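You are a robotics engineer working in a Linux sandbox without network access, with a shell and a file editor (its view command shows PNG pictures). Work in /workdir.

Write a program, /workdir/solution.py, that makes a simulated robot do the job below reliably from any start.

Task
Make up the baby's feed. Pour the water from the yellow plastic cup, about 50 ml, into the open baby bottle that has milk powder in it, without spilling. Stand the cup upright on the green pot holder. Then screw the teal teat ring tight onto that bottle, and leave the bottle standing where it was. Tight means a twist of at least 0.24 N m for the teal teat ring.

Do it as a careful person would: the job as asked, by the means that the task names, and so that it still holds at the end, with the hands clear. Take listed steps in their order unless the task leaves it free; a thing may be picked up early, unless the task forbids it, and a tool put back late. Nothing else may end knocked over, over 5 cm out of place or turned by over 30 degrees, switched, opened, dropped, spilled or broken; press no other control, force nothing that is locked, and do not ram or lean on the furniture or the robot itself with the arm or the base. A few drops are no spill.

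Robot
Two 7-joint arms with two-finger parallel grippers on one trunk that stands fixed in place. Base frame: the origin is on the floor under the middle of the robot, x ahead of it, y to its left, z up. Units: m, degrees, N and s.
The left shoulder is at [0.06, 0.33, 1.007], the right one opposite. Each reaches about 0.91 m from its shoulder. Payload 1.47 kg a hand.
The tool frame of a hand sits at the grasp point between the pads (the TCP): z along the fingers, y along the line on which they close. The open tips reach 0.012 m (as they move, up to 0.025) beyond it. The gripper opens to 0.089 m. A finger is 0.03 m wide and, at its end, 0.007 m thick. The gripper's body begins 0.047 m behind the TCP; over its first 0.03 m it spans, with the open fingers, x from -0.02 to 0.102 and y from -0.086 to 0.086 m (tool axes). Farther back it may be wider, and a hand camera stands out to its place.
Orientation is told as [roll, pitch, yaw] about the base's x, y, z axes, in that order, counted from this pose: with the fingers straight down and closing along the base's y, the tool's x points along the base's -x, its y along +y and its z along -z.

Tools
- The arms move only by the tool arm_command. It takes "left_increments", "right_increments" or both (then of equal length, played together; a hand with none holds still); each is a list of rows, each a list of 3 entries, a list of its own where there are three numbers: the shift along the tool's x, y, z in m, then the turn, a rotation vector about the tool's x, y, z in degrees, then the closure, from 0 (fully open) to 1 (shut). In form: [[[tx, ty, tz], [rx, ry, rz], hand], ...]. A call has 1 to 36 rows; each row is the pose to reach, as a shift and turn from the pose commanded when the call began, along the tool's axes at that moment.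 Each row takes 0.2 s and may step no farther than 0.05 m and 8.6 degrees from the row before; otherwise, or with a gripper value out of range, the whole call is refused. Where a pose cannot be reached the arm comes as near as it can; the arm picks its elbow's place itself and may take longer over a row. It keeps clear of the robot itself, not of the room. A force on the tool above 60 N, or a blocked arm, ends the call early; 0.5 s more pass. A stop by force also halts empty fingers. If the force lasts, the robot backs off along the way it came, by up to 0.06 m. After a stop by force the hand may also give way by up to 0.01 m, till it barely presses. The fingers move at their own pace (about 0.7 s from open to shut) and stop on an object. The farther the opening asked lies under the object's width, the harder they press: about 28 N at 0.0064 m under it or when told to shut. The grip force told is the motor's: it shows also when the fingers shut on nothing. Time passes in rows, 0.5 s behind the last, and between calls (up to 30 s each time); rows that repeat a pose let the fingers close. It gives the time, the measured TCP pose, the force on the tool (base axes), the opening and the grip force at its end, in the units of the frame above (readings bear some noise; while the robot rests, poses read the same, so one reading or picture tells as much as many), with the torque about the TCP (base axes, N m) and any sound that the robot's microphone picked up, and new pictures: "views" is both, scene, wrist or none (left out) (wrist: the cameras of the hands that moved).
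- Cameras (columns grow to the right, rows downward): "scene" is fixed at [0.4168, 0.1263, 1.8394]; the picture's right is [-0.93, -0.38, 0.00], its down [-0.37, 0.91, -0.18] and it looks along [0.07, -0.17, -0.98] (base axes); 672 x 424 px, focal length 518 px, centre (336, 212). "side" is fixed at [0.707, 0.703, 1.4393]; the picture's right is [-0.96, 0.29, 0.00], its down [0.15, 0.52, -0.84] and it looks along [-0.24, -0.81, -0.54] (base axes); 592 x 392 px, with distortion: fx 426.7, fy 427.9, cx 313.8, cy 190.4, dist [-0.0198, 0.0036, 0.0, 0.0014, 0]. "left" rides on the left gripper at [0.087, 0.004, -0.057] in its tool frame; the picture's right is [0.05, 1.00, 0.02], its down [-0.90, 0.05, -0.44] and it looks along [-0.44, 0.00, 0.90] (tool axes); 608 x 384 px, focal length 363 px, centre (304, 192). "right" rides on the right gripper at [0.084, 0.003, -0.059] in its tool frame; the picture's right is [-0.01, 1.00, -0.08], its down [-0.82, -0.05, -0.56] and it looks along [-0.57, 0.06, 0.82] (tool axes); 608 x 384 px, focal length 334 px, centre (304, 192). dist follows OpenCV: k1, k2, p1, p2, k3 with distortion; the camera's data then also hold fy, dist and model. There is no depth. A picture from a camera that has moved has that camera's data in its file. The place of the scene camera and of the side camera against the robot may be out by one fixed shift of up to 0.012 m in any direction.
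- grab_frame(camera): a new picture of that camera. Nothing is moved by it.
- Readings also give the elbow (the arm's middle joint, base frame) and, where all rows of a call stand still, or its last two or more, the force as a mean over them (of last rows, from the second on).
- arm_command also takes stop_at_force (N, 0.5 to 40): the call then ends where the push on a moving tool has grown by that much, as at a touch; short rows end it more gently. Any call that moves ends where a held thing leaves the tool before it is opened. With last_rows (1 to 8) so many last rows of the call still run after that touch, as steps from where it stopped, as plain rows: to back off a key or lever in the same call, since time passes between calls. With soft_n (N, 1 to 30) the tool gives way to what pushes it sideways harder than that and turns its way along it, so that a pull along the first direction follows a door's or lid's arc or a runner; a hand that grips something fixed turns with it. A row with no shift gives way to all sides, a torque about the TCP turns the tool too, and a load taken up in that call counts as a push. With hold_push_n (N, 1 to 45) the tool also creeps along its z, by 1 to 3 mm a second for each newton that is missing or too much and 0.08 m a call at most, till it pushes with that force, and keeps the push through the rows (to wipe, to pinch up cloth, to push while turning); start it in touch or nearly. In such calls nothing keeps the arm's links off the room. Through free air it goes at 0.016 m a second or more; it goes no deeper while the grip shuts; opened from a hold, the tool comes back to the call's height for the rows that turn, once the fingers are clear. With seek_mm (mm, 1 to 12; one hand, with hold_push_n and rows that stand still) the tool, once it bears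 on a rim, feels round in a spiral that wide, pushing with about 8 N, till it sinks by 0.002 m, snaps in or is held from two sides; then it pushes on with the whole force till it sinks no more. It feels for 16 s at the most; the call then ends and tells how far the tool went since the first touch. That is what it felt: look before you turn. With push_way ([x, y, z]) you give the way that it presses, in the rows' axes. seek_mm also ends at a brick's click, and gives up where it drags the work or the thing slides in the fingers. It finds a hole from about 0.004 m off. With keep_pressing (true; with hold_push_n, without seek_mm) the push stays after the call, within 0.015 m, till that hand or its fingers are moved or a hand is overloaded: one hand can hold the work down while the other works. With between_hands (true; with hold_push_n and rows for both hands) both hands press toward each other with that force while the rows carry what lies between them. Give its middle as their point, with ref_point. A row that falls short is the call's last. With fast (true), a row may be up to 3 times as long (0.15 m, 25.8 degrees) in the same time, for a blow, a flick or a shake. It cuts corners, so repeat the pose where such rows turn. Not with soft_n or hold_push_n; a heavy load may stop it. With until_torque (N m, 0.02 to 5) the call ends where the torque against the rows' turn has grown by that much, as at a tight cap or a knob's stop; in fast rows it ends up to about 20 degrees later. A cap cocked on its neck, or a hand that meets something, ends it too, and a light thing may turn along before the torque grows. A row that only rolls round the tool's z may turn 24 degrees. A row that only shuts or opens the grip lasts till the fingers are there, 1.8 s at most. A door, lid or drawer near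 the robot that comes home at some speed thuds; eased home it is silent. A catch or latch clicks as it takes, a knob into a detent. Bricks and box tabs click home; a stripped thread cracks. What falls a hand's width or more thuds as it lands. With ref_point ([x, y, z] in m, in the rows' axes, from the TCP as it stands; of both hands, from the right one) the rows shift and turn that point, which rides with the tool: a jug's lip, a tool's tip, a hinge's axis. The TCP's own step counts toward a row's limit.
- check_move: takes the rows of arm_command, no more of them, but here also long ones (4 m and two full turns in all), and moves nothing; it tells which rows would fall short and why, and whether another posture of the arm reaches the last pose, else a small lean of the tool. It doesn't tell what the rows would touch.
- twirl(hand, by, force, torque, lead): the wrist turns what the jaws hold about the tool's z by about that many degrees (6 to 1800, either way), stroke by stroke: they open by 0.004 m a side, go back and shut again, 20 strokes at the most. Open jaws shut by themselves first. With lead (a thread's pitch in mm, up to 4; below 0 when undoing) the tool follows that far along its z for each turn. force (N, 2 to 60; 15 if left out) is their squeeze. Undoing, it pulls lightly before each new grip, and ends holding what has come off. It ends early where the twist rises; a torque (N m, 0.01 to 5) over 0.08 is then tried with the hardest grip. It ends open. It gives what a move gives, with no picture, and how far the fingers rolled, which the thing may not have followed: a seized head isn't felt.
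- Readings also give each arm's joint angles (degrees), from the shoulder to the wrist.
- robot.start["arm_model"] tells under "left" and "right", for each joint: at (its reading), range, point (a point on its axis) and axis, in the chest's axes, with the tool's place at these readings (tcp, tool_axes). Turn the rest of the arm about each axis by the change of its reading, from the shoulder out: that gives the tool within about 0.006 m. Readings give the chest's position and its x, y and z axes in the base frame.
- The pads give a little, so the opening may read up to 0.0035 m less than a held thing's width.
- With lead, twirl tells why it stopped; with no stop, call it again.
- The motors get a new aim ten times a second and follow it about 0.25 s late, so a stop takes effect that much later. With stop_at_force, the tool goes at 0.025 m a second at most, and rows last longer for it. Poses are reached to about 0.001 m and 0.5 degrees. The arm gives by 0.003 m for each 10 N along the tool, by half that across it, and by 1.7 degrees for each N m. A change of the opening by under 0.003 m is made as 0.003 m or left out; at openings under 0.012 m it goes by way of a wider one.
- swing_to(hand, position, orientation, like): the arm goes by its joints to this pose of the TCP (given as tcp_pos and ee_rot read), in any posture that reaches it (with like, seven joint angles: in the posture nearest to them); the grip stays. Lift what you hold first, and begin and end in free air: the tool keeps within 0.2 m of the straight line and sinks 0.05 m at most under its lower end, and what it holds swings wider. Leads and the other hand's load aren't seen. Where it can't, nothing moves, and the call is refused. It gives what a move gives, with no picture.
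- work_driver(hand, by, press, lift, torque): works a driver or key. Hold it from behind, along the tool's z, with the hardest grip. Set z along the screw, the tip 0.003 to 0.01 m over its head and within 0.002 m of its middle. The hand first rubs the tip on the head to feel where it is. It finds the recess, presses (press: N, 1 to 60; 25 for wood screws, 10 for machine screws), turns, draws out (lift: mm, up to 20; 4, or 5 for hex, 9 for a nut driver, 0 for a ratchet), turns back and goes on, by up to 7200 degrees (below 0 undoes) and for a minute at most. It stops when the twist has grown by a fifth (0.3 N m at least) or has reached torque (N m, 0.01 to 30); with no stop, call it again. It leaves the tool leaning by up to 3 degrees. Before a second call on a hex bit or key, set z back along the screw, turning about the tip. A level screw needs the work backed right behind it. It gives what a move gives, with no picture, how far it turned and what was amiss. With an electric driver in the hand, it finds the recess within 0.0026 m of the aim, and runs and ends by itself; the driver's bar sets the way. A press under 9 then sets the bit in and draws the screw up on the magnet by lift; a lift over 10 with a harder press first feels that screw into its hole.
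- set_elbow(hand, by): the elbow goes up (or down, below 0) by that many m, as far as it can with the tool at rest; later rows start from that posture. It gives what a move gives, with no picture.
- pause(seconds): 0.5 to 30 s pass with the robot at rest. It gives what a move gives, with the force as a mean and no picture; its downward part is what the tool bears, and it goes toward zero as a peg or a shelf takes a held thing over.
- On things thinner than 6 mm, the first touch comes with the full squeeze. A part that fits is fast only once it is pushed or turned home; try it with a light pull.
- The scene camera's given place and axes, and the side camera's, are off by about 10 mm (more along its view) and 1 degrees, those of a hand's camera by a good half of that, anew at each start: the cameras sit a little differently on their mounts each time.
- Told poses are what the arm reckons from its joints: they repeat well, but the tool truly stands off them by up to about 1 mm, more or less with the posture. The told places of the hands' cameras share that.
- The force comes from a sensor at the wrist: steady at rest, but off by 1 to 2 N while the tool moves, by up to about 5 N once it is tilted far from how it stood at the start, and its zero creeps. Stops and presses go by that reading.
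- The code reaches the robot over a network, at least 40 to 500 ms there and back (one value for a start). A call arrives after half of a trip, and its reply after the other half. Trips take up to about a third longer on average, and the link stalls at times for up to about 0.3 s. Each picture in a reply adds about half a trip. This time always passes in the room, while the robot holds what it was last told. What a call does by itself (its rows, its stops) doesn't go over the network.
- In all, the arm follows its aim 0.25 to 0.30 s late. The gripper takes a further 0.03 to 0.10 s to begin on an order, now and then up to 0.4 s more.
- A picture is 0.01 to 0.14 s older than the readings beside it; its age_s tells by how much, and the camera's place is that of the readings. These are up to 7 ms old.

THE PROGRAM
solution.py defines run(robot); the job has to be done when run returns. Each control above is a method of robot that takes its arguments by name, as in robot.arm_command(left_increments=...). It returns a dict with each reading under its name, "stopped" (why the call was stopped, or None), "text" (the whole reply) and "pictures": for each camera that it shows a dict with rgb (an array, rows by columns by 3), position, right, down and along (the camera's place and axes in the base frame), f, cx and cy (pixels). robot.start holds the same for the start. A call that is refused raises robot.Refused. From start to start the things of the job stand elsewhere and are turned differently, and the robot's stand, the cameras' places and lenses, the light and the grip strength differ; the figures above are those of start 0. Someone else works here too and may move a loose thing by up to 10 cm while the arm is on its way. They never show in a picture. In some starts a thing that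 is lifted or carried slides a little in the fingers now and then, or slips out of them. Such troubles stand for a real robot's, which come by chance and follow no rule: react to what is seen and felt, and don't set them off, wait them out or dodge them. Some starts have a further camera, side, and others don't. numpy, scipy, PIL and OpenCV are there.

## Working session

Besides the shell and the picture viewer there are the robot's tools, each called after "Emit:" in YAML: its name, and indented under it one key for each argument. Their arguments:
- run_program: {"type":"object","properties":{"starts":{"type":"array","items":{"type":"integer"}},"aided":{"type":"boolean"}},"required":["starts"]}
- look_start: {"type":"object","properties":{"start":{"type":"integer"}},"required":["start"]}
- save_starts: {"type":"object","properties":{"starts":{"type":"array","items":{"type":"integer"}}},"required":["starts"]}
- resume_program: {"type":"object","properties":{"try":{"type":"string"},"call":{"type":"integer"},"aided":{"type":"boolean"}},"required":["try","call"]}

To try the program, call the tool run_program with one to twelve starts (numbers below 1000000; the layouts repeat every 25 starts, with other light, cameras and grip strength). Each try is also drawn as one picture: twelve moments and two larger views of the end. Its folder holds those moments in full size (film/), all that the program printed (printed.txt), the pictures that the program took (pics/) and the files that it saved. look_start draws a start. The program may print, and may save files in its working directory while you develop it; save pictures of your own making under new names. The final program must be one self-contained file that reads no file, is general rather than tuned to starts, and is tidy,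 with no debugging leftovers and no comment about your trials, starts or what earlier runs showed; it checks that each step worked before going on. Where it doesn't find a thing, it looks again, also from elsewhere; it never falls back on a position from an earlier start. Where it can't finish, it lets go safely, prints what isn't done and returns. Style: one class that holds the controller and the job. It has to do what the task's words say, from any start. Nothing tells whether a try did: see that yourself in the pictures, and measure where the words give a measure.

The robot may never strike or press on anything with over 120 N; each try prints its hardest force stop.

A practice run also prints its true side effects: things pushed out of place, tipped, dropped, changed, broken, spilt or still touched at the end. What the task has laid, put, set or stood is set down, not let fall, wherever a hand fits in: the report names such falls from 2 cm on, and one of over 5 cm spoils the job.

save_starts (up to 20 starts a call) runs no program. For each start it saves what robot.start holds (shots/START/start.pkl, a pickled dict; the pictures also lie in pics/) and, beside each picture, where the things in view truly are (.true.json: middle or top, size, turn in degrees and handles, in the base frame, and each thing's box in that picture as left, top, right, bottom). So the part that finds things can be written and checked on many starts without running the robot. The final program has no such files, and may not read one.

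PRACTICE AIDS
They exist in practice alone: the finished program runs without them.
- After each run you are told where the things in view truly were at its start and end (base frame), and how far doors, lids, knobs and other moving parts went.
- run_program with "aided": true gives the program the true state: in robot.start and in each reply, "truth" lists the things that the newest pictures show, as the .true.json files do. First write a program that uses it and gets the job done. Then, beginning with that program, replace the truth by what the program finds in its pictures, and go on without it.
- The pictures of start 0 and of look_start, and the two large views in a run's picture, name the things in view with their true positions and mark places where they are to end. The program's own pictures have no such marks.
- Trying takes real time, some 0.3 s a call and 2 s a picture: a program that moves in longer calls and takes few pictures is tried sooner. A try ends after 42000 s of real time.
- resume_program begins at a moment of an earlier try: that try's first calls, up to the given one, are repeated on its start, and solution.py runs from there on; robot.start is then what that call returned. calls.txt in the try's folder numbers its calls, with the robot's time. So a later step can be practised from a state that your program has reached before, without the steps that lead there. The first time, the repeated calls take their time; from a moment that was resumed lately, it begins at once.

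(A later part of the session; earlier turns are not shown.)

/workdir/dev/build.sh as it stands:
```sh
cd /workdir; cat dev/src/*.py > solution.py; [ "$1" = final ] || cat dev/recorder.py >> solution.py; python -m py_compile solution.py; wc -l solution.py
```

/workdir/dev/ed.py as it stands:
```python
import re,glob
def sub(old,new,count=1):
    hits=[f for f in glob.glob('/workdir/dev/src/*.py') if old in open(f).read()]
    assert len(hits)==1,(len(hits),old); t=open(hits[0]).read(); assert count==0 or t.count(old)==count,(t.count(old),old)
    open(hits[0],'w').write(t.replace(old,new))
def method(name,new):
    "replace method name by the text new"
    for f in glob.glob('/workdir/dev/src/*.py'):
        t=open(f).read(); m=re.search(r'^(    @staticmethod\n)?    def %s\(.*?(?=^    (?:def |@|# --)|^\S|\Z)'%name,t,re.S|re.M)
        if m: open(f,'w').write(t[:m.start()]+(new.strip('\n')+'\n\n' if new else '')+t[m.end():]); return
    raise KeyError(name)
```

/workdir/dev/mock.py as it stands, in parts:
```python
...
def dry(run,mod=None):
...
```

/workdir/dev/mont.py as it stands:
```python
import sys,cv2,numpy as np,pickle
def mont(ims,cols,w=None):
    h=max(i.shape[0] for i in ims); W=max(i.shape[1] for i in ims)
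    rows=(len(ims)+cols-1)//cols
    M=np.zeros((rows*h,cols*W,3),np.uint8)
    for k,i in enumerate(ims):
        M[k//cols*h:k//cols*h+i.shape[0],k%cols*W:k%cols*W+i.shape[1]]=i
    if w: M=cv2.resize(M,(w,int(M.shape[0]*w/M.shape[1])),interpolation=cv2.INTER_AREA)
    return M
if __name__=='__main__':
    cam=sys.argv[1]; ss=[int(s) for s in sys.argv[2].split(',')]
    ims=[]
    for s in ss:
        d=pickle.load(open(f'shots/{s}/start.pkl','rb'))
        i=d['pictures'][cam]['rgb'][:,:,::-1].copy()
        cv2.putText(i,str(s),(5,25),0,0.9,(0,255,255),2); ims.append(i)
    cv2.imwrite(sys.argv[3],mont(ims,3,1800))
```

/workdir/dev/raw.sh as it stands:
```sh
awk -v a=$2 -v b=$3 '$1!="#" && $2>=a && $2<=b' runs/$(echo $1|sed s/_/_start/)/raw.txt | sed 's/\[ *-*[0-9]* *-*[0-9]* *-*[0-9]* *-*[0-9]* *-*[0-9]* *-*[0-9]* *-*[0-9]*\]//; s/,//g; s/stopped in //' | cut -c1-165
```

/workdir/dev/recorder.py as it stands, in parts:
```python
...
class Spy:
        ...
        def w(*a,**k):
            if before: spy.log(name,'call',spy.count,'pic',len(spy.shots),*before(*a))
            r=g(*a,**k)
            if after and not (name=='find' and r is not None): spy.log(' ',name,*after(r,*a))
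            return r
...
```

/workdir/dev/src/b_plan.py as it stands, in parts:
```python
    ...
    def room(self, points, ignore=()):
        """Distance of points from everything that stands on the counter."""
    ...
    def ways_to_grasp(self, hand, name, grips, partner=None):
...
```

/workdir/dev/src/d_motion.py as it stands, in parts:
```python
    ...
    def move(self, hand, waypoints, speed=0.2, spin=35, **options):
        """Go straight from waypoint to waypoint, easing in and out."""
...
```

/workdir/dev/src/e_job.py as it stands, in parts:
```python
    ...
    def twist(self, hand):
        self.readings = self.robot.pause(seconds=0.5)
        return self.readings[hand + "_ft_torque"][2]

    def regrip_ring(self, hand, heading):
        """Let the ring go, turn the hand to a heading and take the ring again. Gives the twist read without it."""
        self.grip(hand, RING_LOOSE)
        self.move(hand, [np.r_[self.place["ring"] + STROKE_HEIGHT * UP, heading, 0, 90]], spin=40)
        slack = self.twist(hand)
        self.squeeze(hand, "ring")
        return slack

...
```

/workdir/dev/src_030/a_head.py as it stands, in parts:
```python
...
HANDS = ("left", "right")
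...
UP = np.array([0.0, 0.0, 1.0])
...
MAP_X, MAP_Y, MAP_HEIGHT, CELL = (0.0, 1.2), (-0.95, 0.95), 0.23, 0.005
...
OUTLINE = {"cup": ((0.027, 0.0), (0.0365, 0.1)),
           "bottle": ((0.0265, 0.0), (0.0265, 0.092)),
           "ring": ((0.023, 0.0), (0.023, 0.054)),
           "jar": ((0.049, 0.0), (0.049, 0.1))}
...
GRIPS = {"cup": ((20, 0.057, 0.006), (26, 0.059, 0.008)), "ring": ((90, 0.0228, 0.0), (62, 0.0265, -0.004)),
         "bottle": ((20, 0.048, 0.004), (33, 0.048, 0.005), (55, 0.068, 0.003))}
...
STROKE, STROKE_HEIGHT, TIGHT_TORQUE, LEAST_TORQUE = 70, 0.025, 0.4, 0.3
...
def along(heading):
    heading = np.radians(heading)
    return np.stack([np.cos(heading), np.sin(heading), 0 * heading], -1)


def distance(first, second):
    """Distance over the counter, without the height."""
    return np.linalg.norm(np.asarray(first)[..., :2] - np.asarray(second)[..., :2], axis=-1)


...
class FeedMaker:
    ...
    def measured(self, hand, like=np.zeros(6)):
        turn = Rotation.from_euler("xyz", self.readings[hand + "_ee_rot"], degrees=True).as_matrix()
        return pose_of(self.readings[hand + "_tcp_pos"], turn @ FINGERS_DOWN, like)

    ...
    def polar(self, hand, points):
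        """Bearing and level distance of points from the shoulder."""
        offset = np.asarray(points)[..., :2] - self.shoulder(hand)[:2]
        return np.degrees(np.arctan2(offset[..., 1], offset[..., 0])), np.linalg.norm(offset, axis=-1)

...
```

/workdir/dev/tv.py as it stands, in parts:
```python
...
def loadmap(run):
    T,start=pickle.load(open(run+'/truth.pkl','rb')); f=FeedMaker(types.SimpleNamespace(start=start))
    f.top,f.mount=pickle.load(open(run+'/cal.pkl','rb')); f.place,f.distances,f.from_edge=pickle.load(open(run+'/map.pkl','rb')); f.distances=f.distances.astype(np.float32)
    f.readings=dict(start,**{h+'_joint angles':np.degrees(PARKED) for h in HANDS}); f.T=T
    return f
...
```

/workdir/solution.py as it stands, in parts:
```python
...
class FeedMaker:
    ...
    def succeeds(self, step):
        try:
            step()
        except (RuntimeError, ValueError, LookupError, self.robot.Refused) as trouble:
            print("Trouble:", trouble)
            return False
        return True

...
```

Emit:
run_program:
  starts: [2008,2010,2013,2019,2020,2049,2031,2042,2026,2040]
  aided: false

```text
start 2008: the program ran to its end; ended at 464 s after 196 calls; force stops 0; side effects: none; picture: runs/032_start2008/film.png
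truly, at the start (base frame, m): plastic cup middle [0.453, -0.073, 0.902], turned -3.0 degrees; baby bottle middle [0.47, -0.292, 0.898], turned 173.0 degrees; pot holder middle [0.588, 0.126, 0.858], turned 108.0 degrees; kettle switch middle [0.647, -0.431, 1.04], turned to 0.0 degrees (shut 0.0, open 12.0); teal teat ring middle [0.567, -0.307, 0.879], turned -133.0 degrees
truly, at the end (base frame, m): plastic cup middle [0.582, 0.122, 0.913], turned 2.0 degrees; baby bottle middle [0.47, -0.294, 0.898], turned 171.0 degrees; pot holder middle [0.588, 0.126, 0.858], turned 108.0 degrees
truly, parts that move: kettle switch turns from 0 (shut) to 12 (open) degrees: 0 at the start, 0 to 0 on the way, 0 at the end; kettle lid turns from 0 (shut) to 80 (open) degrees: -0 at the start, -0 to -0 on the way, -0 at the end
The ring is tight at 0.41 N m after 863 degrees.
The feed is made up.

start 2010: the program ran to its end; ended at 476 s after 237 calls; force stops 0; side effects: none; picture: runs/032_start2010/film.png
truly, at the start (base frame, m): plastic cup middle [0.612, -0.03, 0.901], turned 100.0 degrees; baby bottle middle [0.885, -0.032, 0.897], turned 25.0 degrees; pot holder middle [0.804, 0.276, 0.857], turned -54.0 degrees; teal teat ring middle [0.619, -0.198, 0.878], turned -142.0 degrees
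truly, at the end (base frame, m): plastic cup middle [0.807, 0.273, 0.911], turned 94.0 degrees; baby bottle middle [0.884, -0.03, 0.897], turned 22.0 degrees; pot holder middle [0.805, 0.276, 0.856], turned -54.0 degrees
truly, parts that move: sink light switch turns from -7 (shut) to 7 (open) degrees: -7 at the start, -7 to -7 on the way, -7 at the end; ceiling light switch turns from -7 (shut) to 7 (open) degrees: 7 at the start, 7 to 7 on the way, 7 at the end; left socket switch turns from -7 (shut) to 7 (open) degrees: -7 at the start, -7 to -7 on the way, -7 at the end; right socket switch turns from -7 (shut) to 7 (open) degrees: -7 at the start, -7 to -7 on the way, -7 at the end; kettle switch turns from 0 (shut) to 12 (open) degrees: 0 at the start, 0 to 0 on the way, 0 at the end; kettle lid turns from 0 (shut) to 80 (open) degrees: -0 at the start, -0 to -0 on the way, -0 at the end
The ring is tight at 0.41 N m after 796 degrees.
The feed is made up.

start 2013: the program ran to its end; ended at 388 s after 190 calls; force stops 0; side effects: none; picture: runs/032_start2013/film.png
truly, at the start (base frame, m): plastic cup middle [0.446, -0.17, 0.904], turned -58.0 degrees; baby bottle middle [0.491, -0.05, 0.9], turned -7.0 degrees; pot holder middle [0.428, 0.235, 0.86], turned -105.0 degrees
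truly, at the end (base frame, m): plastic cup middle [0.429, 0.226, 0.914], turned -7.0 degrees; baby bottle middle [0.491, -0.05, 0.9], turned -8.0 degrees; pot holder middle [0.428, 0.235, 0.86], turned -105.0 degrees
truly, parts that move: kettle switch turns from 0 (shut) to 12 (open) degrees: 0 at the start, 0 to 0 on the way, 0 at the end; kettle lid turns from 0 (shut) to 80 (open) degrees: -0 at the start, -0 to -0 on the way, -0 at the end
The ring is tight at 0.43 N m after 791 degrees.
The feed is made up.

start 2019: the program ran to its end; ended at 478 s after 229 calls; force stops 0; side effects: none; picture: runs/032_start2019/film.png
truly, at the start (base frame, m): plastic cup middle [0.442, -0.063, 0.904], turned -138.0 degrees; baby bottle middle [0.784, -0.174, 0.9], turned 163.0 degrees; pot holder middle [0.457, 0.183, 0.86], turned -172.0 degrees; teal teat ring middle [0.477, -0.242, 0.881], turned -120.0 degrees; kettle lid middle [0.674, -0.387, 1.039], turned to -0.0 degrees (shut 0.0, open 80.0)
truly, at the end (base frame, m): plastic cup middle [0.461, 0.187, 0.914], turned -128.0 degrees; baby bottle middle [0.784, -0.173, 0.9], turned 167.0 degrees; pot holder middle [0.457, 0.183, 0.86], turned -172.0 degrees
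truly, parts that move: kettle lid turns from 0 (shut) to 80 (open) degrees: -0 at the start, -0 to -0 on the way, -0 at the end; kettle switch turns from 0 (shut) to 12 (open) degrees: 0 at the start, 0 to 0 on the way, 0 at the end
The ring is tight at 0.49 N m after 796 degrees.
The feed is made up.

start 2020: the program ran to its end; ended at 348 s after 191 calls; force stops 0; side effects: none; picture: runs/032_start2020/film.png
truly, at the start (base frame, m): plastic cup middle [0.725, -0.2, 0.901], turned -9.0 degrees; baby bottle middle [0.51, -0.175, 0.897], turned 101.0 degrees; pot holder middle [0.504, 0.141, 0.857], turned 28.0 degrees
truly, at the end (base frame, m): plastic cup middle [0.509, 0.145, 0.911], turned -14.0 degrees; baby bottle middle [0.51, -0.175, 0.897], turned 101.0 degrees; pot holder middle [0.504, 0.141, 0.857], turned 28.0 degrees
truly, parts that move: kettle lid turns from 0 (shut) to 80 (open) degrees: -0 at the start, -0 to -0 on the way, -0 at the end; kettle switch turns from 0 (shut) to 12 (open) degrees: 0 at the start, 0 to 0 on the way, 0 at the end
The ring is tight at 0.44 N m after 790 degrees.
The feed is made up.

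start 2049: the program ran to its end; ended at 568 s after 283 calls; force stops 0; side effects: none; picture: runs/032_start2049/film.png
truly, at the start (base frame, m): plastic cup middle [0.429, 0.319, 0.904], turned -98.0 degrees; baby bottle middle [0.716, 0.464, 0.9], turned -31.0 degrees; pot holder middle [0.354, 0.531, 0.86], turned 127.0 degrees; teal teat ring middle [0.576, 0.177, 0.881], turned -22.0 degrees
truly, at the end (base frame, m): plastic cup middle [0.355, 0.527, 0.914], turned -81.0 degrees; baby bottle middle [0.716, 0.463, 0.9], turned -28.0 degrees; pot holder middle [0.353, 0.531, 0.86], turned 127.0 degrees
truly, parts that move: ceiling light switch turns from -7 (shut) to 7 (open) degrees: 7 at the start, 7 to 7 on the way, 7 at the end; sink light switch turns from -7 (shut) to 7 (open) degrees: -7 at the start, -7 to -7 on the way, -7 at the end; left socket switch turns from -7 (shut) to 7 (open) degrees: -7 at the start, -7 to -7 on the way, -7 at the end; right socket switch turns from -7 (shut) to 7 (open) degrees: -7 at the start, -7 to -7 on the way, -7 at the end; kettle lid turns from 0 (shut) to 80 (open) degrees: -0 at the start, -0 to -0 on the way, -0 at the end; kettle switch turns from 0 (shut) to 12 (open) degrees: 0 at the start, 0 to 0 on the way, 0 at the end; right middle cupboard door turns from 0 (shut) to 92 (open) degrees: 0 at the start, 0 to 0 on the way, 0 at the end
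The ring is tight at 0.42 N m after 790 degrees.
Trouble: the bottle slipped out of the left hand
The feed is made up.

start 2031: the program ran to its end; ended at 452 s after 228 calls; force stops 0; side effects: none; picture: runs/032_start2031/film.png
truly, at the start (base frame, m): plastic cup middle [0.458, 0.343, 0.903], turned -131.0 degrees; baby bottle middle [0.715, 0.515, 0.899], turned 93.0 degrees; pot holder middle [0.275, 0.536, 0.858], turned 18.0 degrees; milk powder jar middle [0.537, 0.466, 0.9], turned -97.0 degrees; measuring scoop middle [0.557, 0.46, 0.893], turned 172.0 degrees; teal teat ring middle [0.632, 0.254, 0.88], turned -13.0 degrees
truly, at the end (base frame, m): plastic cup middle [0.279, 0.534, 0.913], turned -61.0 degrees; baby bottle middle [0.715, 0.516, 0.899], turned 96.0 degrees; pot holder middle [0.276, 0.536, 0.858], turned 18.0 degrees
truly, parts that move: ceiling light switch turns from -7 (shut) to 7 (open) degrees: 7 at the start, 7 to 7 on the way, 7 at the end; sink light switch turns from -7 (shut) to 7 (open) degrees: -7 at the start, -7 to -7 on the way, -7 at the end; right socket switch turns from -7 (shut) to 7 (open) degrees: -7 at the start, -7 to -7 on the way, -7 at the end; left socket switch turns from -7 (shut) to 7 (open) degrees: -7 at the start, -7 to -7 on the way, -7 at the end; kettle lid turns from 0 (shut) to 80 (open) degrees: -0 at the start, -0 to -0 on the way, -0 at the end; kettle switch turns from 0 (shut) to 12 (open) degrees: 0 at the start, 0 to 0 on the way, 0 at the end
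The ring is tight at 0.44 N m after 790 degrees.
The feed is made up.

start 2042: the program ran to its end; ended at 426 s after 226 calls; force stops 0; side effects: none; picture: runs/032_start2042/film.png
truly, at the start (base frame, m): plastic cup middle [0.51, 0.127, 0.896], turned -128.0 degrees; baby bottle middle [0.914, -0.152, 0.892], turned -130.0 degrees; pot holder middle [0.727, 0.338, 0.851], turned 96.0 degrees
truly, at the end (base frame, m): plastic cup middle [0.731, 0.334, 0.906], turned -130.0 degrees; baby bottle middle [0.914, -0.151, 0.892], turned -131.0 degrees; pot holder middle [0.727, 0.338, 0.851], turned 96.0 degrees
truly, parts that move: ceiling light switch turns from -7 (shut) to 7 (open) degrees: 7 at the start, 7 to 7 on the way, 7 at the end; sink light switch turns from -7 (shut) to 7 (open) degrees: -7 at the start, -7 to -7 on the way, -7 at the end; left socket switch turns from -7 (shut) to 7 (open) degrees: -7 at the start, -7 to -7 on the way, -7 at the end; right socket switch turns from -7 (shut) to 7 (open) degrees: -7 at the start, -7 to -7 on the way, -7 at the end; kettle switch turns from 0 (shut) to 12 (open) degrees: 0 at the start, 0 to 0 on the way, 0 at the end; kettle lid turns from 0 (shut) to 80 (open) degrees: -0 at the start, -0 to -0 on the way, -0 at the end
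The ring is tight at 0.42 N m after 791 degrees.
The feed is made up.

start 2026: the program ran to its end; ended at 412 s after 225 calls; force stops 0; side effects: none; picture: runs/032_start2026/film.png
truly, at the start (base frame, m): plastic cup middle [0.415, 0.072, 0.896], turned -10.0 degrees; baby bottle middle [0.609, -0.259, 0.892], turned -86.0 degrees; pot holder middle [0.67, 0.179, 0.852], turned -155.0 degrees; kettle switch middle [0.581, -0.389, 1.035], turned to 0.0 degrees (shut 0.0, open 12.0); teal teat ring middle [0.545, -0.203, 0.873], turned -115.0 degrees
truly, at the end (base frame, m): plastic cup middle [0.674, 0.174, 0.907], turned 54.0 degrees; baby bottle middle [0.609, -0.26, 0.892], turned -88.0 degrees; pot holder middle [0.671, 0.179, 0.852], turned -155.0 degrees; kettle switch middle [0.581, -0.389, 1.035], turned to 0.0 degrees (shut 0.0, open 12.0)
truly, parts that move: kettle switch turns from 0 (shut) to 12 (open) degrees: 0 at the start, 0 to 0 on the way, 0 at the end; ceiling light switch turns from -7 (shut) to 7 (open) degrees: 7 at the start, 7 to 7 on the way, 7 at the end; sink light switch turns from -7 (shut) to 7 (open) degrees: -7 at the start, -7 to -7 on the way, -7 at the end; left socket switch turns from -7 (shut) to 7 (open) degrees: -7 at the start, -7 to -7 on the way, -7 at the end; right socket switch turns from -7 (shut) to 7 (open) degrees: -7 at the start, -7 to -7 on the way, -7 at the end; kettle lid turns from 0 (shut) to 80 (open) degrees: -0 at the start, -0 to -0 on the way, -0 at the end
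The ring is tight at 0.44 N m after 791 degrees.
The feed is made up.

start 2040: the program ran to its end; ended at 444 s after 227 calls; force stops 0; side effects: none; picture: runs/032_start2040/film.png
truly, at the start (base frame, m): plastic cup middle [0.575, -0.001, 0.901], turned -121.0 degrees; baby bottle middle [0.821, 0.093, 0.897], turned 50.0 degrees; pot holder middle [0.496, 0.326, 0.856], turned 121.0 degrees
truly, at the end (base frame, m): plastic cup middle [0.492, 0.322, 0.91], turned -114.0 degrees; baby bottle middle [0.821, 0.093, 0.897], turned 50.0 degrees; pot holder middle [0.496, 0.326, 0.856], turned 121.0 degrees
truly, parts that move: left socket switch turns from -7 (shut) to 7 (open) degrees: -7 at the start, -7 to -7 on the way, -7 at the end; right socket switch turns from -7 (shut) to 7 (open) degrees: -7 at the start, -7 to -7 on the way, -7 at the end; kettle switch turns from 0 (shut) to 12 (open) degrees: 0 at the start, 0 to 0 on the way, 0 at the end; kettle lid turns from 0 (shut) to 80 (open) degrees: -0 at the start, -0 to -0 on the way, -0 at the end
The ring is tight at 0.44 N m after 793 degrees.
The feed is made up.
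```

```bash
cd /workdir && sed -n '/screw call/,$p' runs/032_start2049/log.txt | cut -c1-150; t=$(grep clear_hands runs/032_start2049/log.txt | head -1 | cut -d' ' -f1); sh dev/raw.sh 032_2049 $((t-14)) $((t+7)); echo; sed -n '/grasp call.*ring/,$p' runs/032_start2008/log.txt | cut -c1-150; t=$(grep "seat call" runs/032_start2008/log.txt | head -1 | cut -d' ' -f1); sh dev/raw.sh 032_2008 $((t+2)) $((t+45))
```

```text
278 screw call 132 pic 43
409   screw [0.05, -0.04, 0.4] 790
423   refit bottle pic 44 [1.2 1. ] err None q0.00
429 shift call 209 pic 45 bottle [716.4 463.6 854.6]
429 grasp call 209 pic 45 bottle left 2.2 [74.1  0.  20. ] [ 49  23  -5 115 -54  90 144]
440   refit bottle pic 45 [-0.4  0.7] err None q0.00
442   refit bottle pic 46 [ 0.  -0.3] err None q0.00
442   refit bottle pic 46 [0.  0.2] err None q0.00
448   grasp w50.8
452 clear_hands call 220 pic 47
522   map_obstacles top 0.8546 {} mat [354 529] None cup [355 525] None bottle [527 253] None jar [610 495] None
522 shift call 265 pic 67 bottle [716.4 463.6 854.6]
522 grasp call 265 pic 67 bottle left 2.8 [80.7  0.  20. ] [ 40  28  -5 108 -55  90 141]
540   refit bottle pic 67 [0.  1.3] err None q0.00
542   refit bottle pic 68 [-0.2  0.1] err None q0.00
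542   refit bottle pic 68 [ 0.1 -0.2] err None q0.00
548   grasp w52.0
558   touch_down 0.4
564   refit bottle pic 69 [ 0.1 -0.2] err None q0.00
568 end real 1783
212 438.5 arm_c l [0.4612 0.143 1.0846] [-0.7 70.1 -106.4] [-0.3 2.1 0.7] [-0.2 -0.02 -0.14] 0.0805 0.1  
213 440.2 arm_c l [0.4614 0.1437 1.0055] [-0.7 70.1 -106.4] [-0.1 2.1 0.9] [-0.24 0.0 -0.13] 0.0805 0.1  
215 442.0 arm_c l [0.4611 0.1433 0.927] [-0.6 70.2 -106.3] [-0.2 1.9 1.1] [-0.25 0.0 -0.12] 0.0805 0.0  
217 446.5 arm_c l [0.4788 0.2073 0.9031] [-0.7 70.1 -106.3] [0.0 2.0 1.0] [-0.23 0.01 -0.11] 0.0805 0.0  
218 447.8 arm_c l [0.4786 0.207 0.9031] [-0.7 70.0 -106.4] [-0.3 1.7 1.0] [-0.23 0.0 -0.11] 0.0508 28.3  
219 450.9 arm_c l [0.5878 0.2881 0.9778] [-0.9 70.1 -106.3] [-0.2 2.2 1.0] [-0.21 -0.02 -0.14] 0.0337 0.0  row 12 (left hand): the held thing left the tool; the comm
220 452.3 pause l [0.5879 0.2881 0.9779] [-0.9 70.0 -106.3] [-0.3 2.0 1.1] [-0.23 -0.01 -0.15] 0.0337 0.1  
221 453.8 arm_c l [0.5879 0.2882 0.9781] [-0.9 70.1 -106.3] [-0.3 2.0 0.7] [-0.22 -0.02 -0.14] 0.0799 0.1  
222 455.9 arm_c l [0.5701 0.2241 1.0018] [-0.9 70.1 -106.4] [-0.3 2.1 0.9] [-0.2 -0.02 -0.15] 0.0799 0.1  
224 458.7 arm_c l [0.5704 0.2241 1.084] [-0.9 70.1 -106.3] [-0.2 2.0 0.8] [-0.21 -0.03 -0.14] 0.0799 0.1  

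223 grasp call 97 pic 34 ring right 1.2 [17.6  0.  90. ] [  2  13   0 116   0  50 -15]
230   refit ring pic 34 [ 0.1 -1. ] err None q0.00
233   refit ring pic 35 [ 0.1 -0.1] err None q0.00
233   refit ring pic 35 [-0.2 -0. ] err None q0.00
239   grasp w45.6
246 seat call 106 pic 36
246   update_load ring [-0.7  0.1 23.3] dip89.3 q0.0 w45.6
254   touch_down 0.5
272 EXTRA {'the right tool went since the first touch': [-0.0011, -0.0029, 0.0001]}
272   update_load ring [-0.3  0.8 23.2] dip90.3 q0.0 w45.6
272 screw call 114 pic 40
442   screw [-0.02, -0.2, 0.41] 863
457   refit bottle pic 41 [ 2.6 -3.2] err None q0.00
464 end real 1519
108 248.2 arm_c r [0.4682 -0.2918 0.9979] [0.0 0.0 153.6] [-0.4 0.3 -0.7] [-0.05 -0.06 -0.01] 0.0456 27.5  
111 251.1 arm_c r [0.4695 -0.2909 0.9788] [0.0 0.0 153.6] [-0.8 0.0 -0.8] [-0.01 -0.12 -0.01] 0.0456 27.9  
112 253.8 arm_c r [0.4698 -0.2905 0.968] [0.0 0.0 153.6] [-0.6 0.2 -0.7] [-0.04 -0.09 -0.01] 0.0456 27.9  row 9 (right hand): the force on the tool changed by as muc
113 272.1 arm_c r [0.4686 -0.2937 0.9616] [-0.3 0.1 153.7] [-0.6 6.9 4.0] [0.04 -0.02 -0.06] 0.0456 27.5  
115 275.0 arm_c r [0.4689 -0.2933 0.9615] [-0.2 0.1 153.7] [-0.6 0.3 -0.4] [-0.06 -0.08 -0.01] 0.0564 0.0  
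116 277.3 arm_c r [0.4677 -0.2958 0.9605] [0.2 -0.1 -171.8] [-0.9 0.4 -0.6] [-0.07 -0.14 0.0] 0.0564 0.0  
117 278.7 pause r [0.4677 -0.2958 0.9605] [0.2 -0.1 -171.9] [-1.0 0.3 -0.6] [-0.06 -0.14 0.0] 0.0564 0.0  
118 280.3 arm_c r [0.467 -0.2936 0.962] [0.0 -0.1 -171.1] [-2.4 4.8 0.8] [0.08 -0.14 0.03] 0.0456 28.0  
119 284.0 arm_c r [0.467 -0.2921 0.9613] [0.2 -0.1 119.1] [-1.4 6.6 1.1] [0.21 -0.13 0.04] 0.0456 27.8  
120 286.2 arm_c r [0.4674 -0.2907 0.9614] [0.0 -0.1 119.4] [-0.8 -0.1 -0.5] [0.01 -0.12 -0.01] 0.0564 0.0  
121 289.9 arm_c r [0.4677 -0.296 0.9603] [0.2 -0.2 -171.6] [-0.8 0.1 -0.3] [-0.02 -0.12 0.0] 0.0564 0.1  
```

```bash
cd /workdir && t=$(grep "screw call" runs/032_start2013/log.txt | head -1 | cut -d' ' -f1); sh dev/raw.sh 032_2013 $((t-1)) $((t+16)) | cut -c1-112; echo; sh dev/raw.sh 032_2008 290 312 | cut -c1-112;  sh dev/raw.sh 032_2008 418 460 | cut -c1-112; grep -l EXTRA runs/0[23]*/log.txt
```

```text
112 231.7 arm_c r [0.4912 -0.0498 0.9624] [-0.2 0.0 -161.4] [0.2 -0.2 0.4] [0.0 -0.02 0.0] 0.0454 27.9  row 3 (r
114 233.3 arm_c r [0.4912 -0.0498 0.9624] [-0.2 -0.1 -161.4] [0.1 0.1 0.1] [-0.02 0.02 0.0] 0.0562 0.1  
115 235.6 arm_c r [0.4917 -0.0498 0.9639] [-0.2 0.0 -126.4] [0.0 0.0 0.0] [-0.01 0.01 0.0] 0.0562 0.0  
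116 236.9 pause r [0.4916 -0.0498 0.9639] [-0.2 0.0 -126.5] [0.1 0.0 -0.2] [0.0 0.02 0.0] 0.0562 0.1  
117 238.1 arm_c r [0.4915 -0.0496 0.964] [-0.2 0.0 -126.5] [0.1 0.4 0.3] [0.01 0.05 -0.01] 0.0443 28.1  
118 241.7 arm_c r [0.4917 -0.0498 0.9634] [-0.1 0.0 163.8] [0.2 -0.5 -0.1] [-0.03 0.02 0.03] 0.0443 27.9  
119 242.9 arm_c r [0.4917 -0.0495 0.9635] [-0.1 0.0 163.8] [0.1 0.0 -0.1] [0.0 0.01 0.0] 0.0565 0.1  
120 246.6 arm_c r [0.4916 -0.0489 0.9639] [-0.1 0.0 -126.4] [0.2 0.0 -0.2] [-0.01 0.03 0.0] 0.0565 0.1  
121 247.8 pause r [0.4916 -0.0489 0.9639] [-0.1 0.0 -126.5] [0.3 -0.1 -0.2] [0.02 0.05 0.0] 0.0565 0.1  

122 291.3 pause r [0.4677 -0.296 0.9602] [0.2 -0.2 -171.7] [-0.8 0.1 -0.3] [-0.04 -0.14 0.0] 0.0564 0.0  
123 292.8 arm_c r [0.4674 -0.2935 0.9615] [0.0 -0.1 -171.4] [-2.3 5.1 2.2] [0.05 -0.11 0.03] 0.0444 27.7  
124 296.6 arm_c r [0.4671 -0.2925 0.9612] [0.2 -0.1 119.0] [-1.6 6.6 1.2] [0.18 -0.13 0.04] 0.0444 28.0  
125 298.9 arm_c r [0.4679 -0.2914 0.9613] [0.0 -0.1 119.3] [-0.9 0.3 -0.4] [-0.06 -0.14 0.0] 0.0564 0.1  
126 302.7 arm_c r [0.4677 -0.2958 0.9596] [0.2 -0.2 -171.6] [-0.9 0.1 -0.6] [-0.03 -0.13 0.0] 0.0564 0.1  
127 304.1 pause r [0.4677 -0.2959 0.9596] [0.2 -0.2 -171.7] [-1.0 0.1 -0.6] [-0.02 -0.15 0.0] 0.0564 0.0  
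128 305.6 arm_c r [0.4672 -0.2935 0.961] [-0.1 -0.2 -171.4] [-2.8 4.8 2.3] [0.08 -0.08 0.04] 0.0448 28.0  
129 309.3 arm_c r [0.4671 -0.2918 0.9606] [0.2 -0.3 119.0] [-2.7 7.3 1.4] [0.19 -0.12 0.04] 0.0448 28.2  
130 311.7 arm_c r [0.4674 -0.2904 0.9608] [0.0 -0.3 119.2] [-0.7 0.5 -0.5] [-0.08 -0.1 -0.01] 0.0555 0.0  
172 418.1 pause r [0.4679 -0.2961 0.9547] [0.1 -0.2 -171.5] [-1.1 -0.2 -0.1] [0.02 -0.16 -0.01] 0.056 0.1  
173 419.7 arm_c r [0.4679 -0.2935 0.9564] [-0.1 -0.1 -171.2] [-2.2 4.4 2.3] [0.15 -0.08 0.03] 0.0444 28.0  
174 423.4 arm_c r [0.4672 -0.2928 0.9556] [0.0 -0.1 119.0] [-1.6 6.6 1.7] [0.21 -0.13 0.08] 0.0444 27.4  
175 425.8 arm_c r [0.4679 -0.2917 0.9559] [0.0 -0.1 119.2] [-1.1 -0.2 0.1] [0.01 -0.16 -0.01] 0.0564 0.0  
176 429.5 arm_c r [0.4675 -0.2956 0.9546] [0.1 -0.3 -171.4] [-1.2 -0.2 0.0] [0.02 -0.18 0.0] 0.0564 0.1  
177 430.9 pause r [0.4675 -0.2956 0.9546] [0.1 -0.3 -171.5] [-1.2 -0.1 -0.1] [0.01 -0.17 0.0] 0.0564 0.2  
178 432.2 arm_c r [0.4672 -0.2933 0.9558] [-0.2 -0.3 -171.2] [-3.1 4.0 2.4] [0.13 -0.07 0.03] 0.0452 27.7  
179 434.0 arm_c r [0.4671 -0.2931 0.9558] [0.0 -0.5 173.9] [-1.4 0.4 0.2] [-0.02 -0.18 -0.34] 0.0452 28.0  row 4
180 435.3 arm_c r [0.4669 -0.2929 0.9557] [0.0 -0.4 172.1] [-1.2 -0.4 -0.3] [-0.04 -0.18 0.36] 0.0452 28.0  
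181 436.7 pause r [0.4669 -0.293 0.9558] [0.0 -0.4 172.1] [-1.4 -0.5 -0.3] [-0.04 -0.17 0.36] 0.0452 28.0  
182 438.1 arm_c r [0.4669 -0.2929 0.9557] [0.0 -0.4 169.1] [-1.3 -0.5 0.2] [-0.01 -0.18 0.4] 0.0452 28.3  
183 439.5 pause r [0.4669 -0.2929 0.9557] [0.0 -0.5 169.1] [-1.5 -0.4 0.2] [-0.01 -0.19 0.38] 0.0452 27.9  
184 440.8 arm_c r [0.4669 -0.2928 0.9557] [0.0 -0.4 166.3] [-1.5 -0.1 -0.1] [-0.01 -0.2 0.42] 0.0452 27.7  
185 442.2 pause r [0.4669 -0.2928 0.9557] [0.0 -0.4 166.3] [-1.5 0.0 0.0] [-0.02 -0.2 0.41] 0.0452 27.5  
186 443.5 arm_c r [0.467 -0.2931 0.9557] [0.0 -0.4 165.2] [-1.3 0.2 -0.1] [-0.03 -0.19 -0.01] 0.07 0.0  
187 445.9 arm_c r [0.4671 -0.293 1.0262] [0.0 -0.4 165.2] [-1.3 0.2 -0.1] [-0.04 -0.19 0.0] 0.07 0.0  
189 448.0 arm_c r [0.4671 -0.2937 1.0841] [0.0 -0.4 165.2] [-1.1 -0.1 -0.2] [0.01 -0.17 -0.01] 0.07 0.1  
190 450.2 swing r [0.2682 -0.5792 1.276] [0.1 15.9 130.2] [-0.4 0.5 -0.2] [-0.09 -0.07 -0.01] 0.07 0.0  
191 451.8 arm_c l [0.4607 -0.2908 0.9068] [0.8 81.8 153.5] [0.2 0.0 0.2] [-0.12 0.11 -0.02] 0.0804 0.0  
192 454.1 arm_c l [0.3994 -0.259 0.9166] [0.9 81.8 153.6] [0.0 -0.5 -0.1] [-0.13 0.07 0.06] 0.0804 0.0  
194 457.1 arm_c l [0.4003 -0.259 1.085] [1.0 81.8 153.7] [0.0 -0.5 -0.3] [-0.15 0.04 0.05] 0.0804 0.0  
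runs/026_start1013/log.txt
runs/026_start1022/log.txt
runs/026_start1040/log.txt
runs/027_start1027/log.txt
runs/027_start1028/log.txt
runs/027_start1029/log.txt
runs/027_start1032/log.txt
runs/028_start1029/log.txt
runs/028_start1033/log.txt
runs/029_start1028/log.txt
runs/029_start1032/log.txt
runs/029_start1035/log.txt
runs/031_start2003/log.txt
runs/031_start2004/log.txt
runs/031_start2018/log.txt
runs/032_start2008/log.txt
runs/032_start2013/log.txt
runs/032_start2019/log.txt
runs/032_start2020/log.txt
runs/032_start2040/log.txt
runs/032_start2049/log.txt
```

```bash
cd /workdir && for f in $(grep -l EXTRA runs/03*/log.txt runs/029*/log.txt); do d=$(dirname $f); t=$(grep EXTRA $f | head -1 | cut -d' ' -f1); echo "${d: -4} $(grep -B1 EXTRA $f | head -2 | tr '\n' ' ' | sed "s/{'the.*touch'://") $(grep ' screw \[' $f)"; awk -v t=$t '$1!="#"{a[NR]=$0; if(!k && $2>=t-0.6){k=NR}} END{n=0; for(i=k-3;i<k+12&&n<6;i++) if(i in a && a[i]!~/pause/){print a[i];n++}}' $d/raw.txt | sed 's/,//g' | awk '{printf "%s %s %s %s %s %s |",$5,$6,$7,$11,$12,$13} END{print ""}' | sed 's/0\.\([0-9]\{3\}\)/.\1/g; s/[][]//g'; done
```

```text
2003 207   touch_down -1.0 211 EXTRA  [-0.0014, -0.0009, -0.0069]}  334   screw [-0.01, -0.01, 0.42] 793
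.5604 -.1329 .9792 0.2 0.4 -0.5 |.5608 -.1331 .966 -0.3 0.2 0.3 |.5596 -.1337 .9591 0.2 0.1 -0.1 |.5596 -.1337 .9591 0.0 0.5 -0.5 |.5607 -.1339 .9594 0.0 0.3 -0.4 |.5605 -.1338 .9595 -0.3 0.8 0.1 |
2004 293   touch_down -2.0 297 EXTRA  [-0.0008, -0.0003, -0.0069]}  433   screw [-0.06, 0.05, 0.43] 785
.5224 .0299 .9743 0.3 -0.4 0.3 |.5221 .0301 .9609 0.2 -0.1 0.7 |.5213 .0298 .9543 0.1 0.2 0.7 |.5213 .0298 .9542 -0.1 0.1 0.1 |.5227 .0297 .9551 0.0 0.0 0.3 |.5222 .0301 .9553 -1.8 0.9 0.9 |
2018 266   touch_down -2.4 271 EXTRA  [-0.0015, 0.0016, -0.0068]}  394   screw [0.03, -0.03, 0.42] 790
.3408 -.3504 .9721 -0.3 -0.1 0.4 |.3416 -.3509 .9581 -0.1 -0.2 1.0 |.3402 -.3492 .9516 0.0 0.0 1.3 |.3401 -.3492 .9516 -0.2 0.1 0.5 |.3405 -.3493 .9514 -0.3 -0.1 0.4 |.3404 -.3494 .9516 -1.0 -0.6 0.8 |
2008 254   touch_down 0.5 272 EXTRA  [-0.0011, -0.0029, 0.0001]}  442   screw [-0.02, -0.2, 0.41] 863
.4695 -.2909 .9788 -0.8 0.0 -0.8 |.4698 -.2905 .968 -0.6 0.2 -0.7 |.4686 -.2937 .9616 -0.6 6.9 4.0 |.4689 -.2933 .9615 -0.6 0.3 -0.4 |.4677 -.2958 .9605 -0.9 0.4 -0.6 |.467 -.2936 .962 -2.4 4.8 0.8 |
2013 228   touch_down -0.3 232 EXTRA  [0.0005, -0.0005, -0.0068]}  368   screw [0.01, 0.03, 0.42] 791
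.4906 -.0491 .9815 0.1 -0.1 0.0 |.4906 -.049 .9693 -0.1 -0.3 0.6 |.4912 -.0498 .9624 0.2 -0.2 0.4 |.4912 -.0498 .9624 0.1 0.1 0.1 |.4917 -.0498 .9639 0.0 0.0 0.0 |.4915 -.0496 .964 0.1 0.4 0.3 |
2019 269   touch_down -1.6 273 EXTRA  [-0.001, -0.0006, -0.0068]}  415   screw [-0.17, 0.04, 0.48] 796
.5809 -.0302 .9831 -0.5 0.3 -0.1 |.5804 -.0304 .9694 -0.4 0.5 0.8 |.5798 -.0306 .9627 -0.3 0.4 0.4 |.5797 -.0306 .9628 -0.4 0.0 -0.2 |.5803 -.0302 .9632 -0.2 0.2 -0.2 |.5804 -.0304 .9635 0.0 0.1 0.1 |
2020 201   touch_down -1.8 206 EXTRA  [-0.0016, 0.0008, -0.0067]}  331   screw [0.01, -0.02, 0.46] 790
.5107 -.1754 .9804 -0.4 0.2 -0.2 |.5107 -.1754 .9661 -0.2 0.3 0.3 |.5095 -.1746 .9593 -0.2 -0.1 0.3 |.5096 -.1746 .9593 -0.2 0.3 -0.1 |.5102 -.1747 .9606 -0.1 0.3 -0.1 |.5101 -.1747 .9607 -0.2 0.4 0.2 |
2040 255   touch_down -2.6 261 EXTRA  [-0.0005, -0.0014, -0.0068]}  390   screw [0.09, 0.0, 0.45] 793
.4804 .1107 .9806 0.1 -0.2 0.1 |.4803 .1112 .966 0.0 -0.6 0.8 |.4799 .1101 .9593 0.4 -1.1 1.0 |.4799 .1101 .9593 0.2 -0.4 0.1 |.4801 .1107 .9605 0.2 -0.7 0.0 |.4802 .1108 .9608 0.3 -1.0 0.2 |
2049 274   touch_down -1.0 278 EXTRA  [-0.0013, 0.001, -0.0068]}  409   screw [0.05, -0.04, 0.4] 790
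.4811 .2096 .9823 -0.5 0.1 0.3 |.4816 .2093 .9699 -0.6 -0.1 0.7 |.4802 .2103 .9631 -0.1 -0.5 0.7 |.4802 .2102 .9631 -0.5 0.1 0.4 |.4803 .2093 .9642 -0.4 -0.1 0.2 |.4802 .2095 .9643 -1.7 0.7 1.0 |
1028 299   touch_down -2.8 304 EXTRA  [-0.0027, 0.0001, -0.0068]}  
.5609 -.1102 .9814 0.1 -0.1 0.1 |.5613 -.1104 .9661 -0.1 0.0 0.8 |.5585 -.1103 .9594 0.5 1.3 1.0 |
1032 85   grasp w45.3 95 EXTRA {'heard': 'thud, thud'}  
.4808 -.2464 .9135 0.1 -0.1 -0.2 |.4807 -.2463 .9371 0.6 -0.4 0.1 |.4807 -.2463 .9369 0.6 -0.3 0.1 |.4807 -.2463 .9369 0.6 -0.3 0.1 |.4355 -.293 .9633 0.8 -0.2 0.0 |.4356 -.2926 1.077 0.6 -0.2 0.2 |
1035 340   touch_down -2.2 346 EXTRA  [-0.0005, 0.0026, -0.0069]}  
.5596 .1071 .9809 0.4 -0.6 -0.3 |.5599 .1073 .9662 0.2 -0.7 0.6 |.5592 0.11 .9592 -0.8 -0.7 0.4 |
```

```bash
cd /workdir && cat > dev/e1.py <<'E'
from ed import *
sub('''        self.move(hand, [np.r_[self.place["ring"] + STROKE_HEIGHT * UP, heading, 0, 90]], spin=40)
        slack = self.twist(hand)
''','''        pose = np.r_[self.place["ring"] + STROKE_HEIGHT * UP, heading, 0, 90]
        self.move(hand, [pose], spin=40)
        slack = self.twist(hand)
        if distance(self.measured(hand), pose) > 0.0015:  # a pose read under load is not the one commanded
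            self.aim[hand] = self.measured(hand)
            self.move(hand, [pose])
''')
E
cd dev && python e1.py && cd .. && sh dev/build.sh && cat dev/mock.py
```

```text
1579 solution.py
"kinematic dry run of the job on stored maps"
import sys; sys.path.insert(0,'dev')
from tv import *
import traceback
class Robot:
    class Refused(Exception): pass
    def __init__(s,f): s.f=f; s.start=f.robot.start; s.q={h:PARKED.copy() for h in HANDS}; s.w=dict.fromkeys(HANDS,OPEN); s.t=0; s.turn=0; s.n=0; s.rise=-1
    def rep(s,stopped=None):
        r={'stopped':stopped}; s.n+=1
        for h in HANDS:
            p,R,_,_=s.f.forward(h,s.q[h]); r[h+'_tcp_pos']=p[0]; r[h+'_ee_rot']=Rotation.from_matrix(R[0]@FINGERS_DOWN).as_euler('xyz',degrees=True)
            r[h+'_joint angles']=np.degrees(s.q[h]); r[h+'_grip_width']=s.w[h]; r[h+'_ft_torque']=[0,0,.6*(s.turn>10 and s.w[h]<.05)]; r[h+'_force']=[0,0,0]
        return r
    def pause(s,seconds): return s.rep()
    def swing_to(s,hand,position,orientation,like): s.rise=max(getattr(s,'rise',-1),s.f.forward(hand,np.linspace(s.q[hand],np.radians(like),9))[1][:,2,2].max()); s.q[hand]=np.radians(like); s.t+=2.5; return s.rep()
    def arm_command(s,stop_at_force=None,until_torque=None,**k):
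        (key,rows),=k.items(); h=key.split('_')[0]; p,R,_,_=s.f.forward(h,s.q[h]); last=(np.zeros(3),Rotation.identity()); stop=None; assert 0<len(rows)<=36
        for t,r,c in rows:
            Q=Rotation.from_rotvec(r,degrees=True); st=(last[1].inv()*Q).as_rotvec(degrees=True); assert np.linalg.norm(t-last[0])<=.05 and np.linalg.norm(st)<=(24 if np.abs(st[:2]).max()<.01 else 8.6),(t,r); last=(np.array(t),Q)
            pose=pose_of(p[0]+R[0]@t,R[0]@Q.as_matrix()); s.q[h]=s.f.inverse(h,s.q[h],pose,4)[0][0]; s.t+=.2
            L=s.f.held.get(h)
            if stop_at_force and L and foot_of(pose,L)[2]-s.f.top<{'ring':.0855,'cup':.012,'bottle':0}[L.name]: stop='force'; break
        w=(1-c)*OPEN; s.w[h]=w+SQUEEZE if any(abs(w+SQUEEZE-g)<1e-6 for g in GRIP_WIDTH.values()) else w; s.t+=.7
        if until_torque: s.turn+=1; stop='torque' if s.turn>10 else None
        return s.rep(stop)
def dry(run,mod=None):
    f=loadmap(run); f.robot=Robot(f); f.readings=f.robot.rep(); f.aim={h:f.measured(h) for h in HANDS}; log=[]
    if mod: mod(f)
    f.home=f.place['bottle']
    f.survey=f.look=f.measure_cup=f.measure_ring=f.glance=lambda *a,**k:{'clear':1}; f.refit=lambda v,n,near:near; f.water_share=f.covered=lambda *a:0; f.fit_bottle=lambda v,p,r:(f.place['bottle'],1)
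    g0=f.grasp; f.grasp=lambda w:(log.append('%s:%s%.1f'%(w.load.name[0],w.hand[0],w.cost)),g0(w))
    e0=f.empty_cup; f.empty_cup=lambda h,o:(log.append('pour%d,%d,%.2f'%o),e0(h,o))
    s0=f.shift; f.shift=lambda n,p:(log.append('shift %s %s'%(n,(p[:2]*100).astype(int))),s0(n,p))
    t=time.time()
    try: f.work(); res='OK'
    except RuntimeError as e: res='FAIL %s @%s'%(e,[x.name for x in traceback.extract_tb(e.__traceback__)][2:])
    print(run.split('start')[1],*log,'turn%d rise%.2f'%(f.bottle_turn,f.robot.rise),res,'%ds %dcalls cpu%.0f'%(f.robot.t,f.robot.n,time.time()-t),flush=True); return f
if __name__=='__main__':
    for run in RUNS:
        if len(sys.argv)<2 or run[14:] in sys.argv: dry(run)
```

```bash
cd /workdir && grep -n -A12 "def loadmap" dev/tv.py; grep -n "RUNS" dev/tv.py; cat > dev/mock2.py <<'E'
"dry runs with cup, bottle and ring moved at random by up to 10 cm"
import sys,glob,io,contextlib; sys.path.insert(0,'dev')
from mock import *
seed=int(sys.argv[1]); runs=sorted(glob.glob('runs/03[12]_start*'))
def mover(rng):
    def mod(f):
        for n in ('cup','bottle','ring'):
            for _ in range(200):
                p=f.place[n]+rng.uniform(.04,.1)*along(rng.uniform(0,360))
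                i,j=((p[:2]-[MAP_X[0],MAP_Y[0]])/CELL).astype(int)
                if f.from_edge[i,j]>.05 and f.room(p[None]+.005*UP,[n])[0]>OUTLINE[n][1][0]+.025 and distance(p,f.place['mat'])>.16 and min(f.polar(h,p)[1] for h in HANDS)<.85: f.place[n]=p; break
    return mod
if __name__=='__main__':
  for run in runs:
    if len(sys.argv)<3 or run[-4:] in sys.argv[2:]: dry(run,mover(np.random.default_rng([seed,int(run[-4:])])))
E
export OMP_NUM_THREADS=1; (timeout 560 python dev/mock2.py 1 > dev/mk1.txt 2>&1 &); timeout 560 python dev/mock2.py 2 > dev/mk2.txt 2>&1; sleep 5; grep -c " OK " dev/mk[12].txt; grep -h -v -E " OK |^The ring" dev/mk[12].txt | cut -c1-260; grep -h -o -E "turn-?[0-9]+" dev/mk[12].txt | sort | uniq -c | tr '\n' ' '
```

```text
19:def loadmap(run):
20-    T,start=pickle.load(open(run+'/truth.pkl','rb')); f=FeedMaker(types.SimpleNamespace(start=start))
21-    f.top,f.mount=pickle.load(open(run+'/cal.pkl','rb')); f.place,f.distances,f.from_edge=pickle.load(open(run+'/map.pkl','rb')); f.distances=f.distances.astype(np.float32)
22-    f.readings=dict(start,**{h+'_joint angles':np.degrees(PARKED) for h in HANDS}); f.T=T
23-    return f
24-def why(f,hand,q,path,opening,**kw):
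25-    "first reason for which a single path fails"
26-    path=np.array(path)
27-    for leg in range(1,len(path)):
28-        for t in np.linspace(0,1,12)[1:]:
29-            pose=path[leg-1]+(path[leg]-path[leg-1])*t; r,e=f.inverse(hand,q,pose,4); d=np.degrees(r[0]); g=f.clearance(hand,r,opening,**kw)[0]
30-            lo,hi=np.degrees(f.arms[hand]['range']); lo[3],hi[3]=ELBOW_RANGE; m=np.minimum(d-lo,hi-d)
31-            if e[0]>.002 or g<.004 or m.min()<3:
18:RUNS=[r[:-8] for _,r in sorted({int(r[14:-8])%25:r for r in sorted(glob.glob('runs/*/map.pkl'))}.items())]
dev/mk1.txt:14
dev/mk2.txt:20
2010 shift cup [54 -4] c:l0.2 turn0 rise-0.34 FAIL there is no clear way to pour @['pour', 'first'] 29s 19calls cpu61
      1 turn-1      34 turn0 
```

```bash
cd /workdir && grep -n -A9 "def drawmap" dev/tv.py | cut -c1-250; tail -n 3 dev/mk1.txt | cut -c1-200; cat > dev/t1.py <<'E'
import sys; sys.path.insert(0,'dev'); sys.argv=['x','1']
from mock2 import *
f=loadmap('runs/032_start2010'); mover(np.random.default_rng([1,2010]))(f)
print({n:(p*1e3).astype(int) for n,p in f.place.items()},[f.polar(h,f.place['bottle']) for h in HANDS])
for h in HANDS: print(h,[(round(w.cost,1),w.path[-1,3:].astype(int)) for w in f.ways_to_grasp(h,'bottle',GRIPS['bottle'])[:4]])
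for n in ('cup','ring','jar'):
    p=f.place.pop(n); print('without',n,[len(f.ways_to_grasp(h,'bottle',GRIPS['bottle'])) for h in HANDS]); f.place[n]=p
E
python dev/t1.py
```

```text
47:def drawmap(f,scale=3):
48-    H=(np.asarray(f.distances,np.float32)<1e-4).sum(0); im=cv2.applyColorMap(np.clip(H*11,0,255).astype(np.uint8),cv2.COLORMAP_TURBO); im[H==0]=255; im[f.from_edge<0]=200
49-    im=cv2.resize(im,None,fx=scale,fy=scale,interpolation=0)
50-    px=lambda p:(int((p[1]-MAP_Y[0])/CELL*scale),int((p[0]-MAP_X[0])/CELL*scale))
51-    for n,p in f.place.items(): cv2.circle(im,px(p),int((OUTLINE[n][1][0] if n in OUTLINE else .08)/CELL*scale),{'cup':(0,200,255),'bottle':(0,0,255),'ring':(200,200,0),'jar':(90,90,90),'mat':(0,150,0)}[n],2)
52-    for h in HANDS: cv2.circle(im,px(f.shoulder(h)),8,(0,0,0),-1)
53-    return im
2020 c:r1.3 pour55,1,0.12 b:l1.6 r:r0.9 turn0 rise-0.00 OK 223s 113calls cpu12
The ring is tight at 0.60 N m after 773 degrees.
2026 shift bottle [ 42 -28] b:l0.6 c:l1.4 pour-89,-1,0.12 b:l1.8 r:r1.5 shift bottle [ 52 -28] b:l0.2 turn0 rise-0.14 OK 291s 145calls cpu20
{'mat': array([802, 278, 863]), 'cup': array([572, -71, 851]), 'bottle': array([806,   0, 851]), 'jar': array([710,  60, 851]), 'ring': array([ 652, -128,  851])} [(np.float64(-23.82498676003813), np.float64(0.8163322703212321)), (np.float64(23.860476062149083), np.float64(0.8164114296070737))]
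left []
right []
without cup [0, 0]
without ring [0, 0]
without jar [35, 18]
```

```bash
cd /workdir && cat > dev/e1.py <<'E'
from ed import *
sub("except (RuntimeError, ValueError, LookupError, self.robot.Refused) as trouble:","except (RuntimeError, ValueError, LookupError, ArithmeticError, cv2.error, self.robot.Refused) as trouble:")
E
(cd dev && python e1.py) && sh dev/build.sh && cat > dev/t1.py <<'E'
import sys; sys.path.insert(0,'dev')
from mock import *
for seq in ([.2,.12,.12],[.2,.15,.01],[.3,.28,.2]):
    def mod(f):
        it=iter(seq); p0=f.pour
        def pour(): f.water_share=lambda h:next(it); p0()
        f.pour=pour
    print(seq,dry('runs/032_start2020',mod).poured)
E
python dev/t1.py | cut -c1-200; sh dev/build.sh final; awk 'length>120' solution.py; grep -n -E "print|open\(|pickle|truth" solution.py; cp -r dev/src dev/src_033; md5sum solution.py; pgrep -fa mock2
```

```text
1579 solution.py
The ring is tight at 0.60 N m after 773 degrees.
2020 c:l1.4 pour-63,-1,0.12 b:l1.5 r:r1.2 turn0 rise-0.14 OK 232s 116calls cpu10
[0.2, 0.12, 0.12] True
The ring is tight at 0.60 N m after 773 degrees.
2020 c:l1.4 pour-63,-1,0.12 b:l1.5 r:r1.2 turn0 rise-0.14 OK 232s 116calls cpu10
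[0.2, 0.15, 0.01] True
2020 c:l1.4 pour-63,-1,0.12 turn0 rise-0.44 FAIL water is still running out of the cup @['pour', 'pour', '<lambda>', 'empty_cup'] 59s 22calls cpu6
[0.3, 0.28, 0.2] False
1524 solution.py
1470:        print(f"The ring is tight at {twist:.2f} N m after {self.ring_turn:.0f} degrees.")
1506:            print("Trouble:", trouble)
1520:        print("Not done: " + ", ".join(undone) if undone else "The feed is made up.")
23da739048fe170b59d72b7e9fc4d073  solution.py
```

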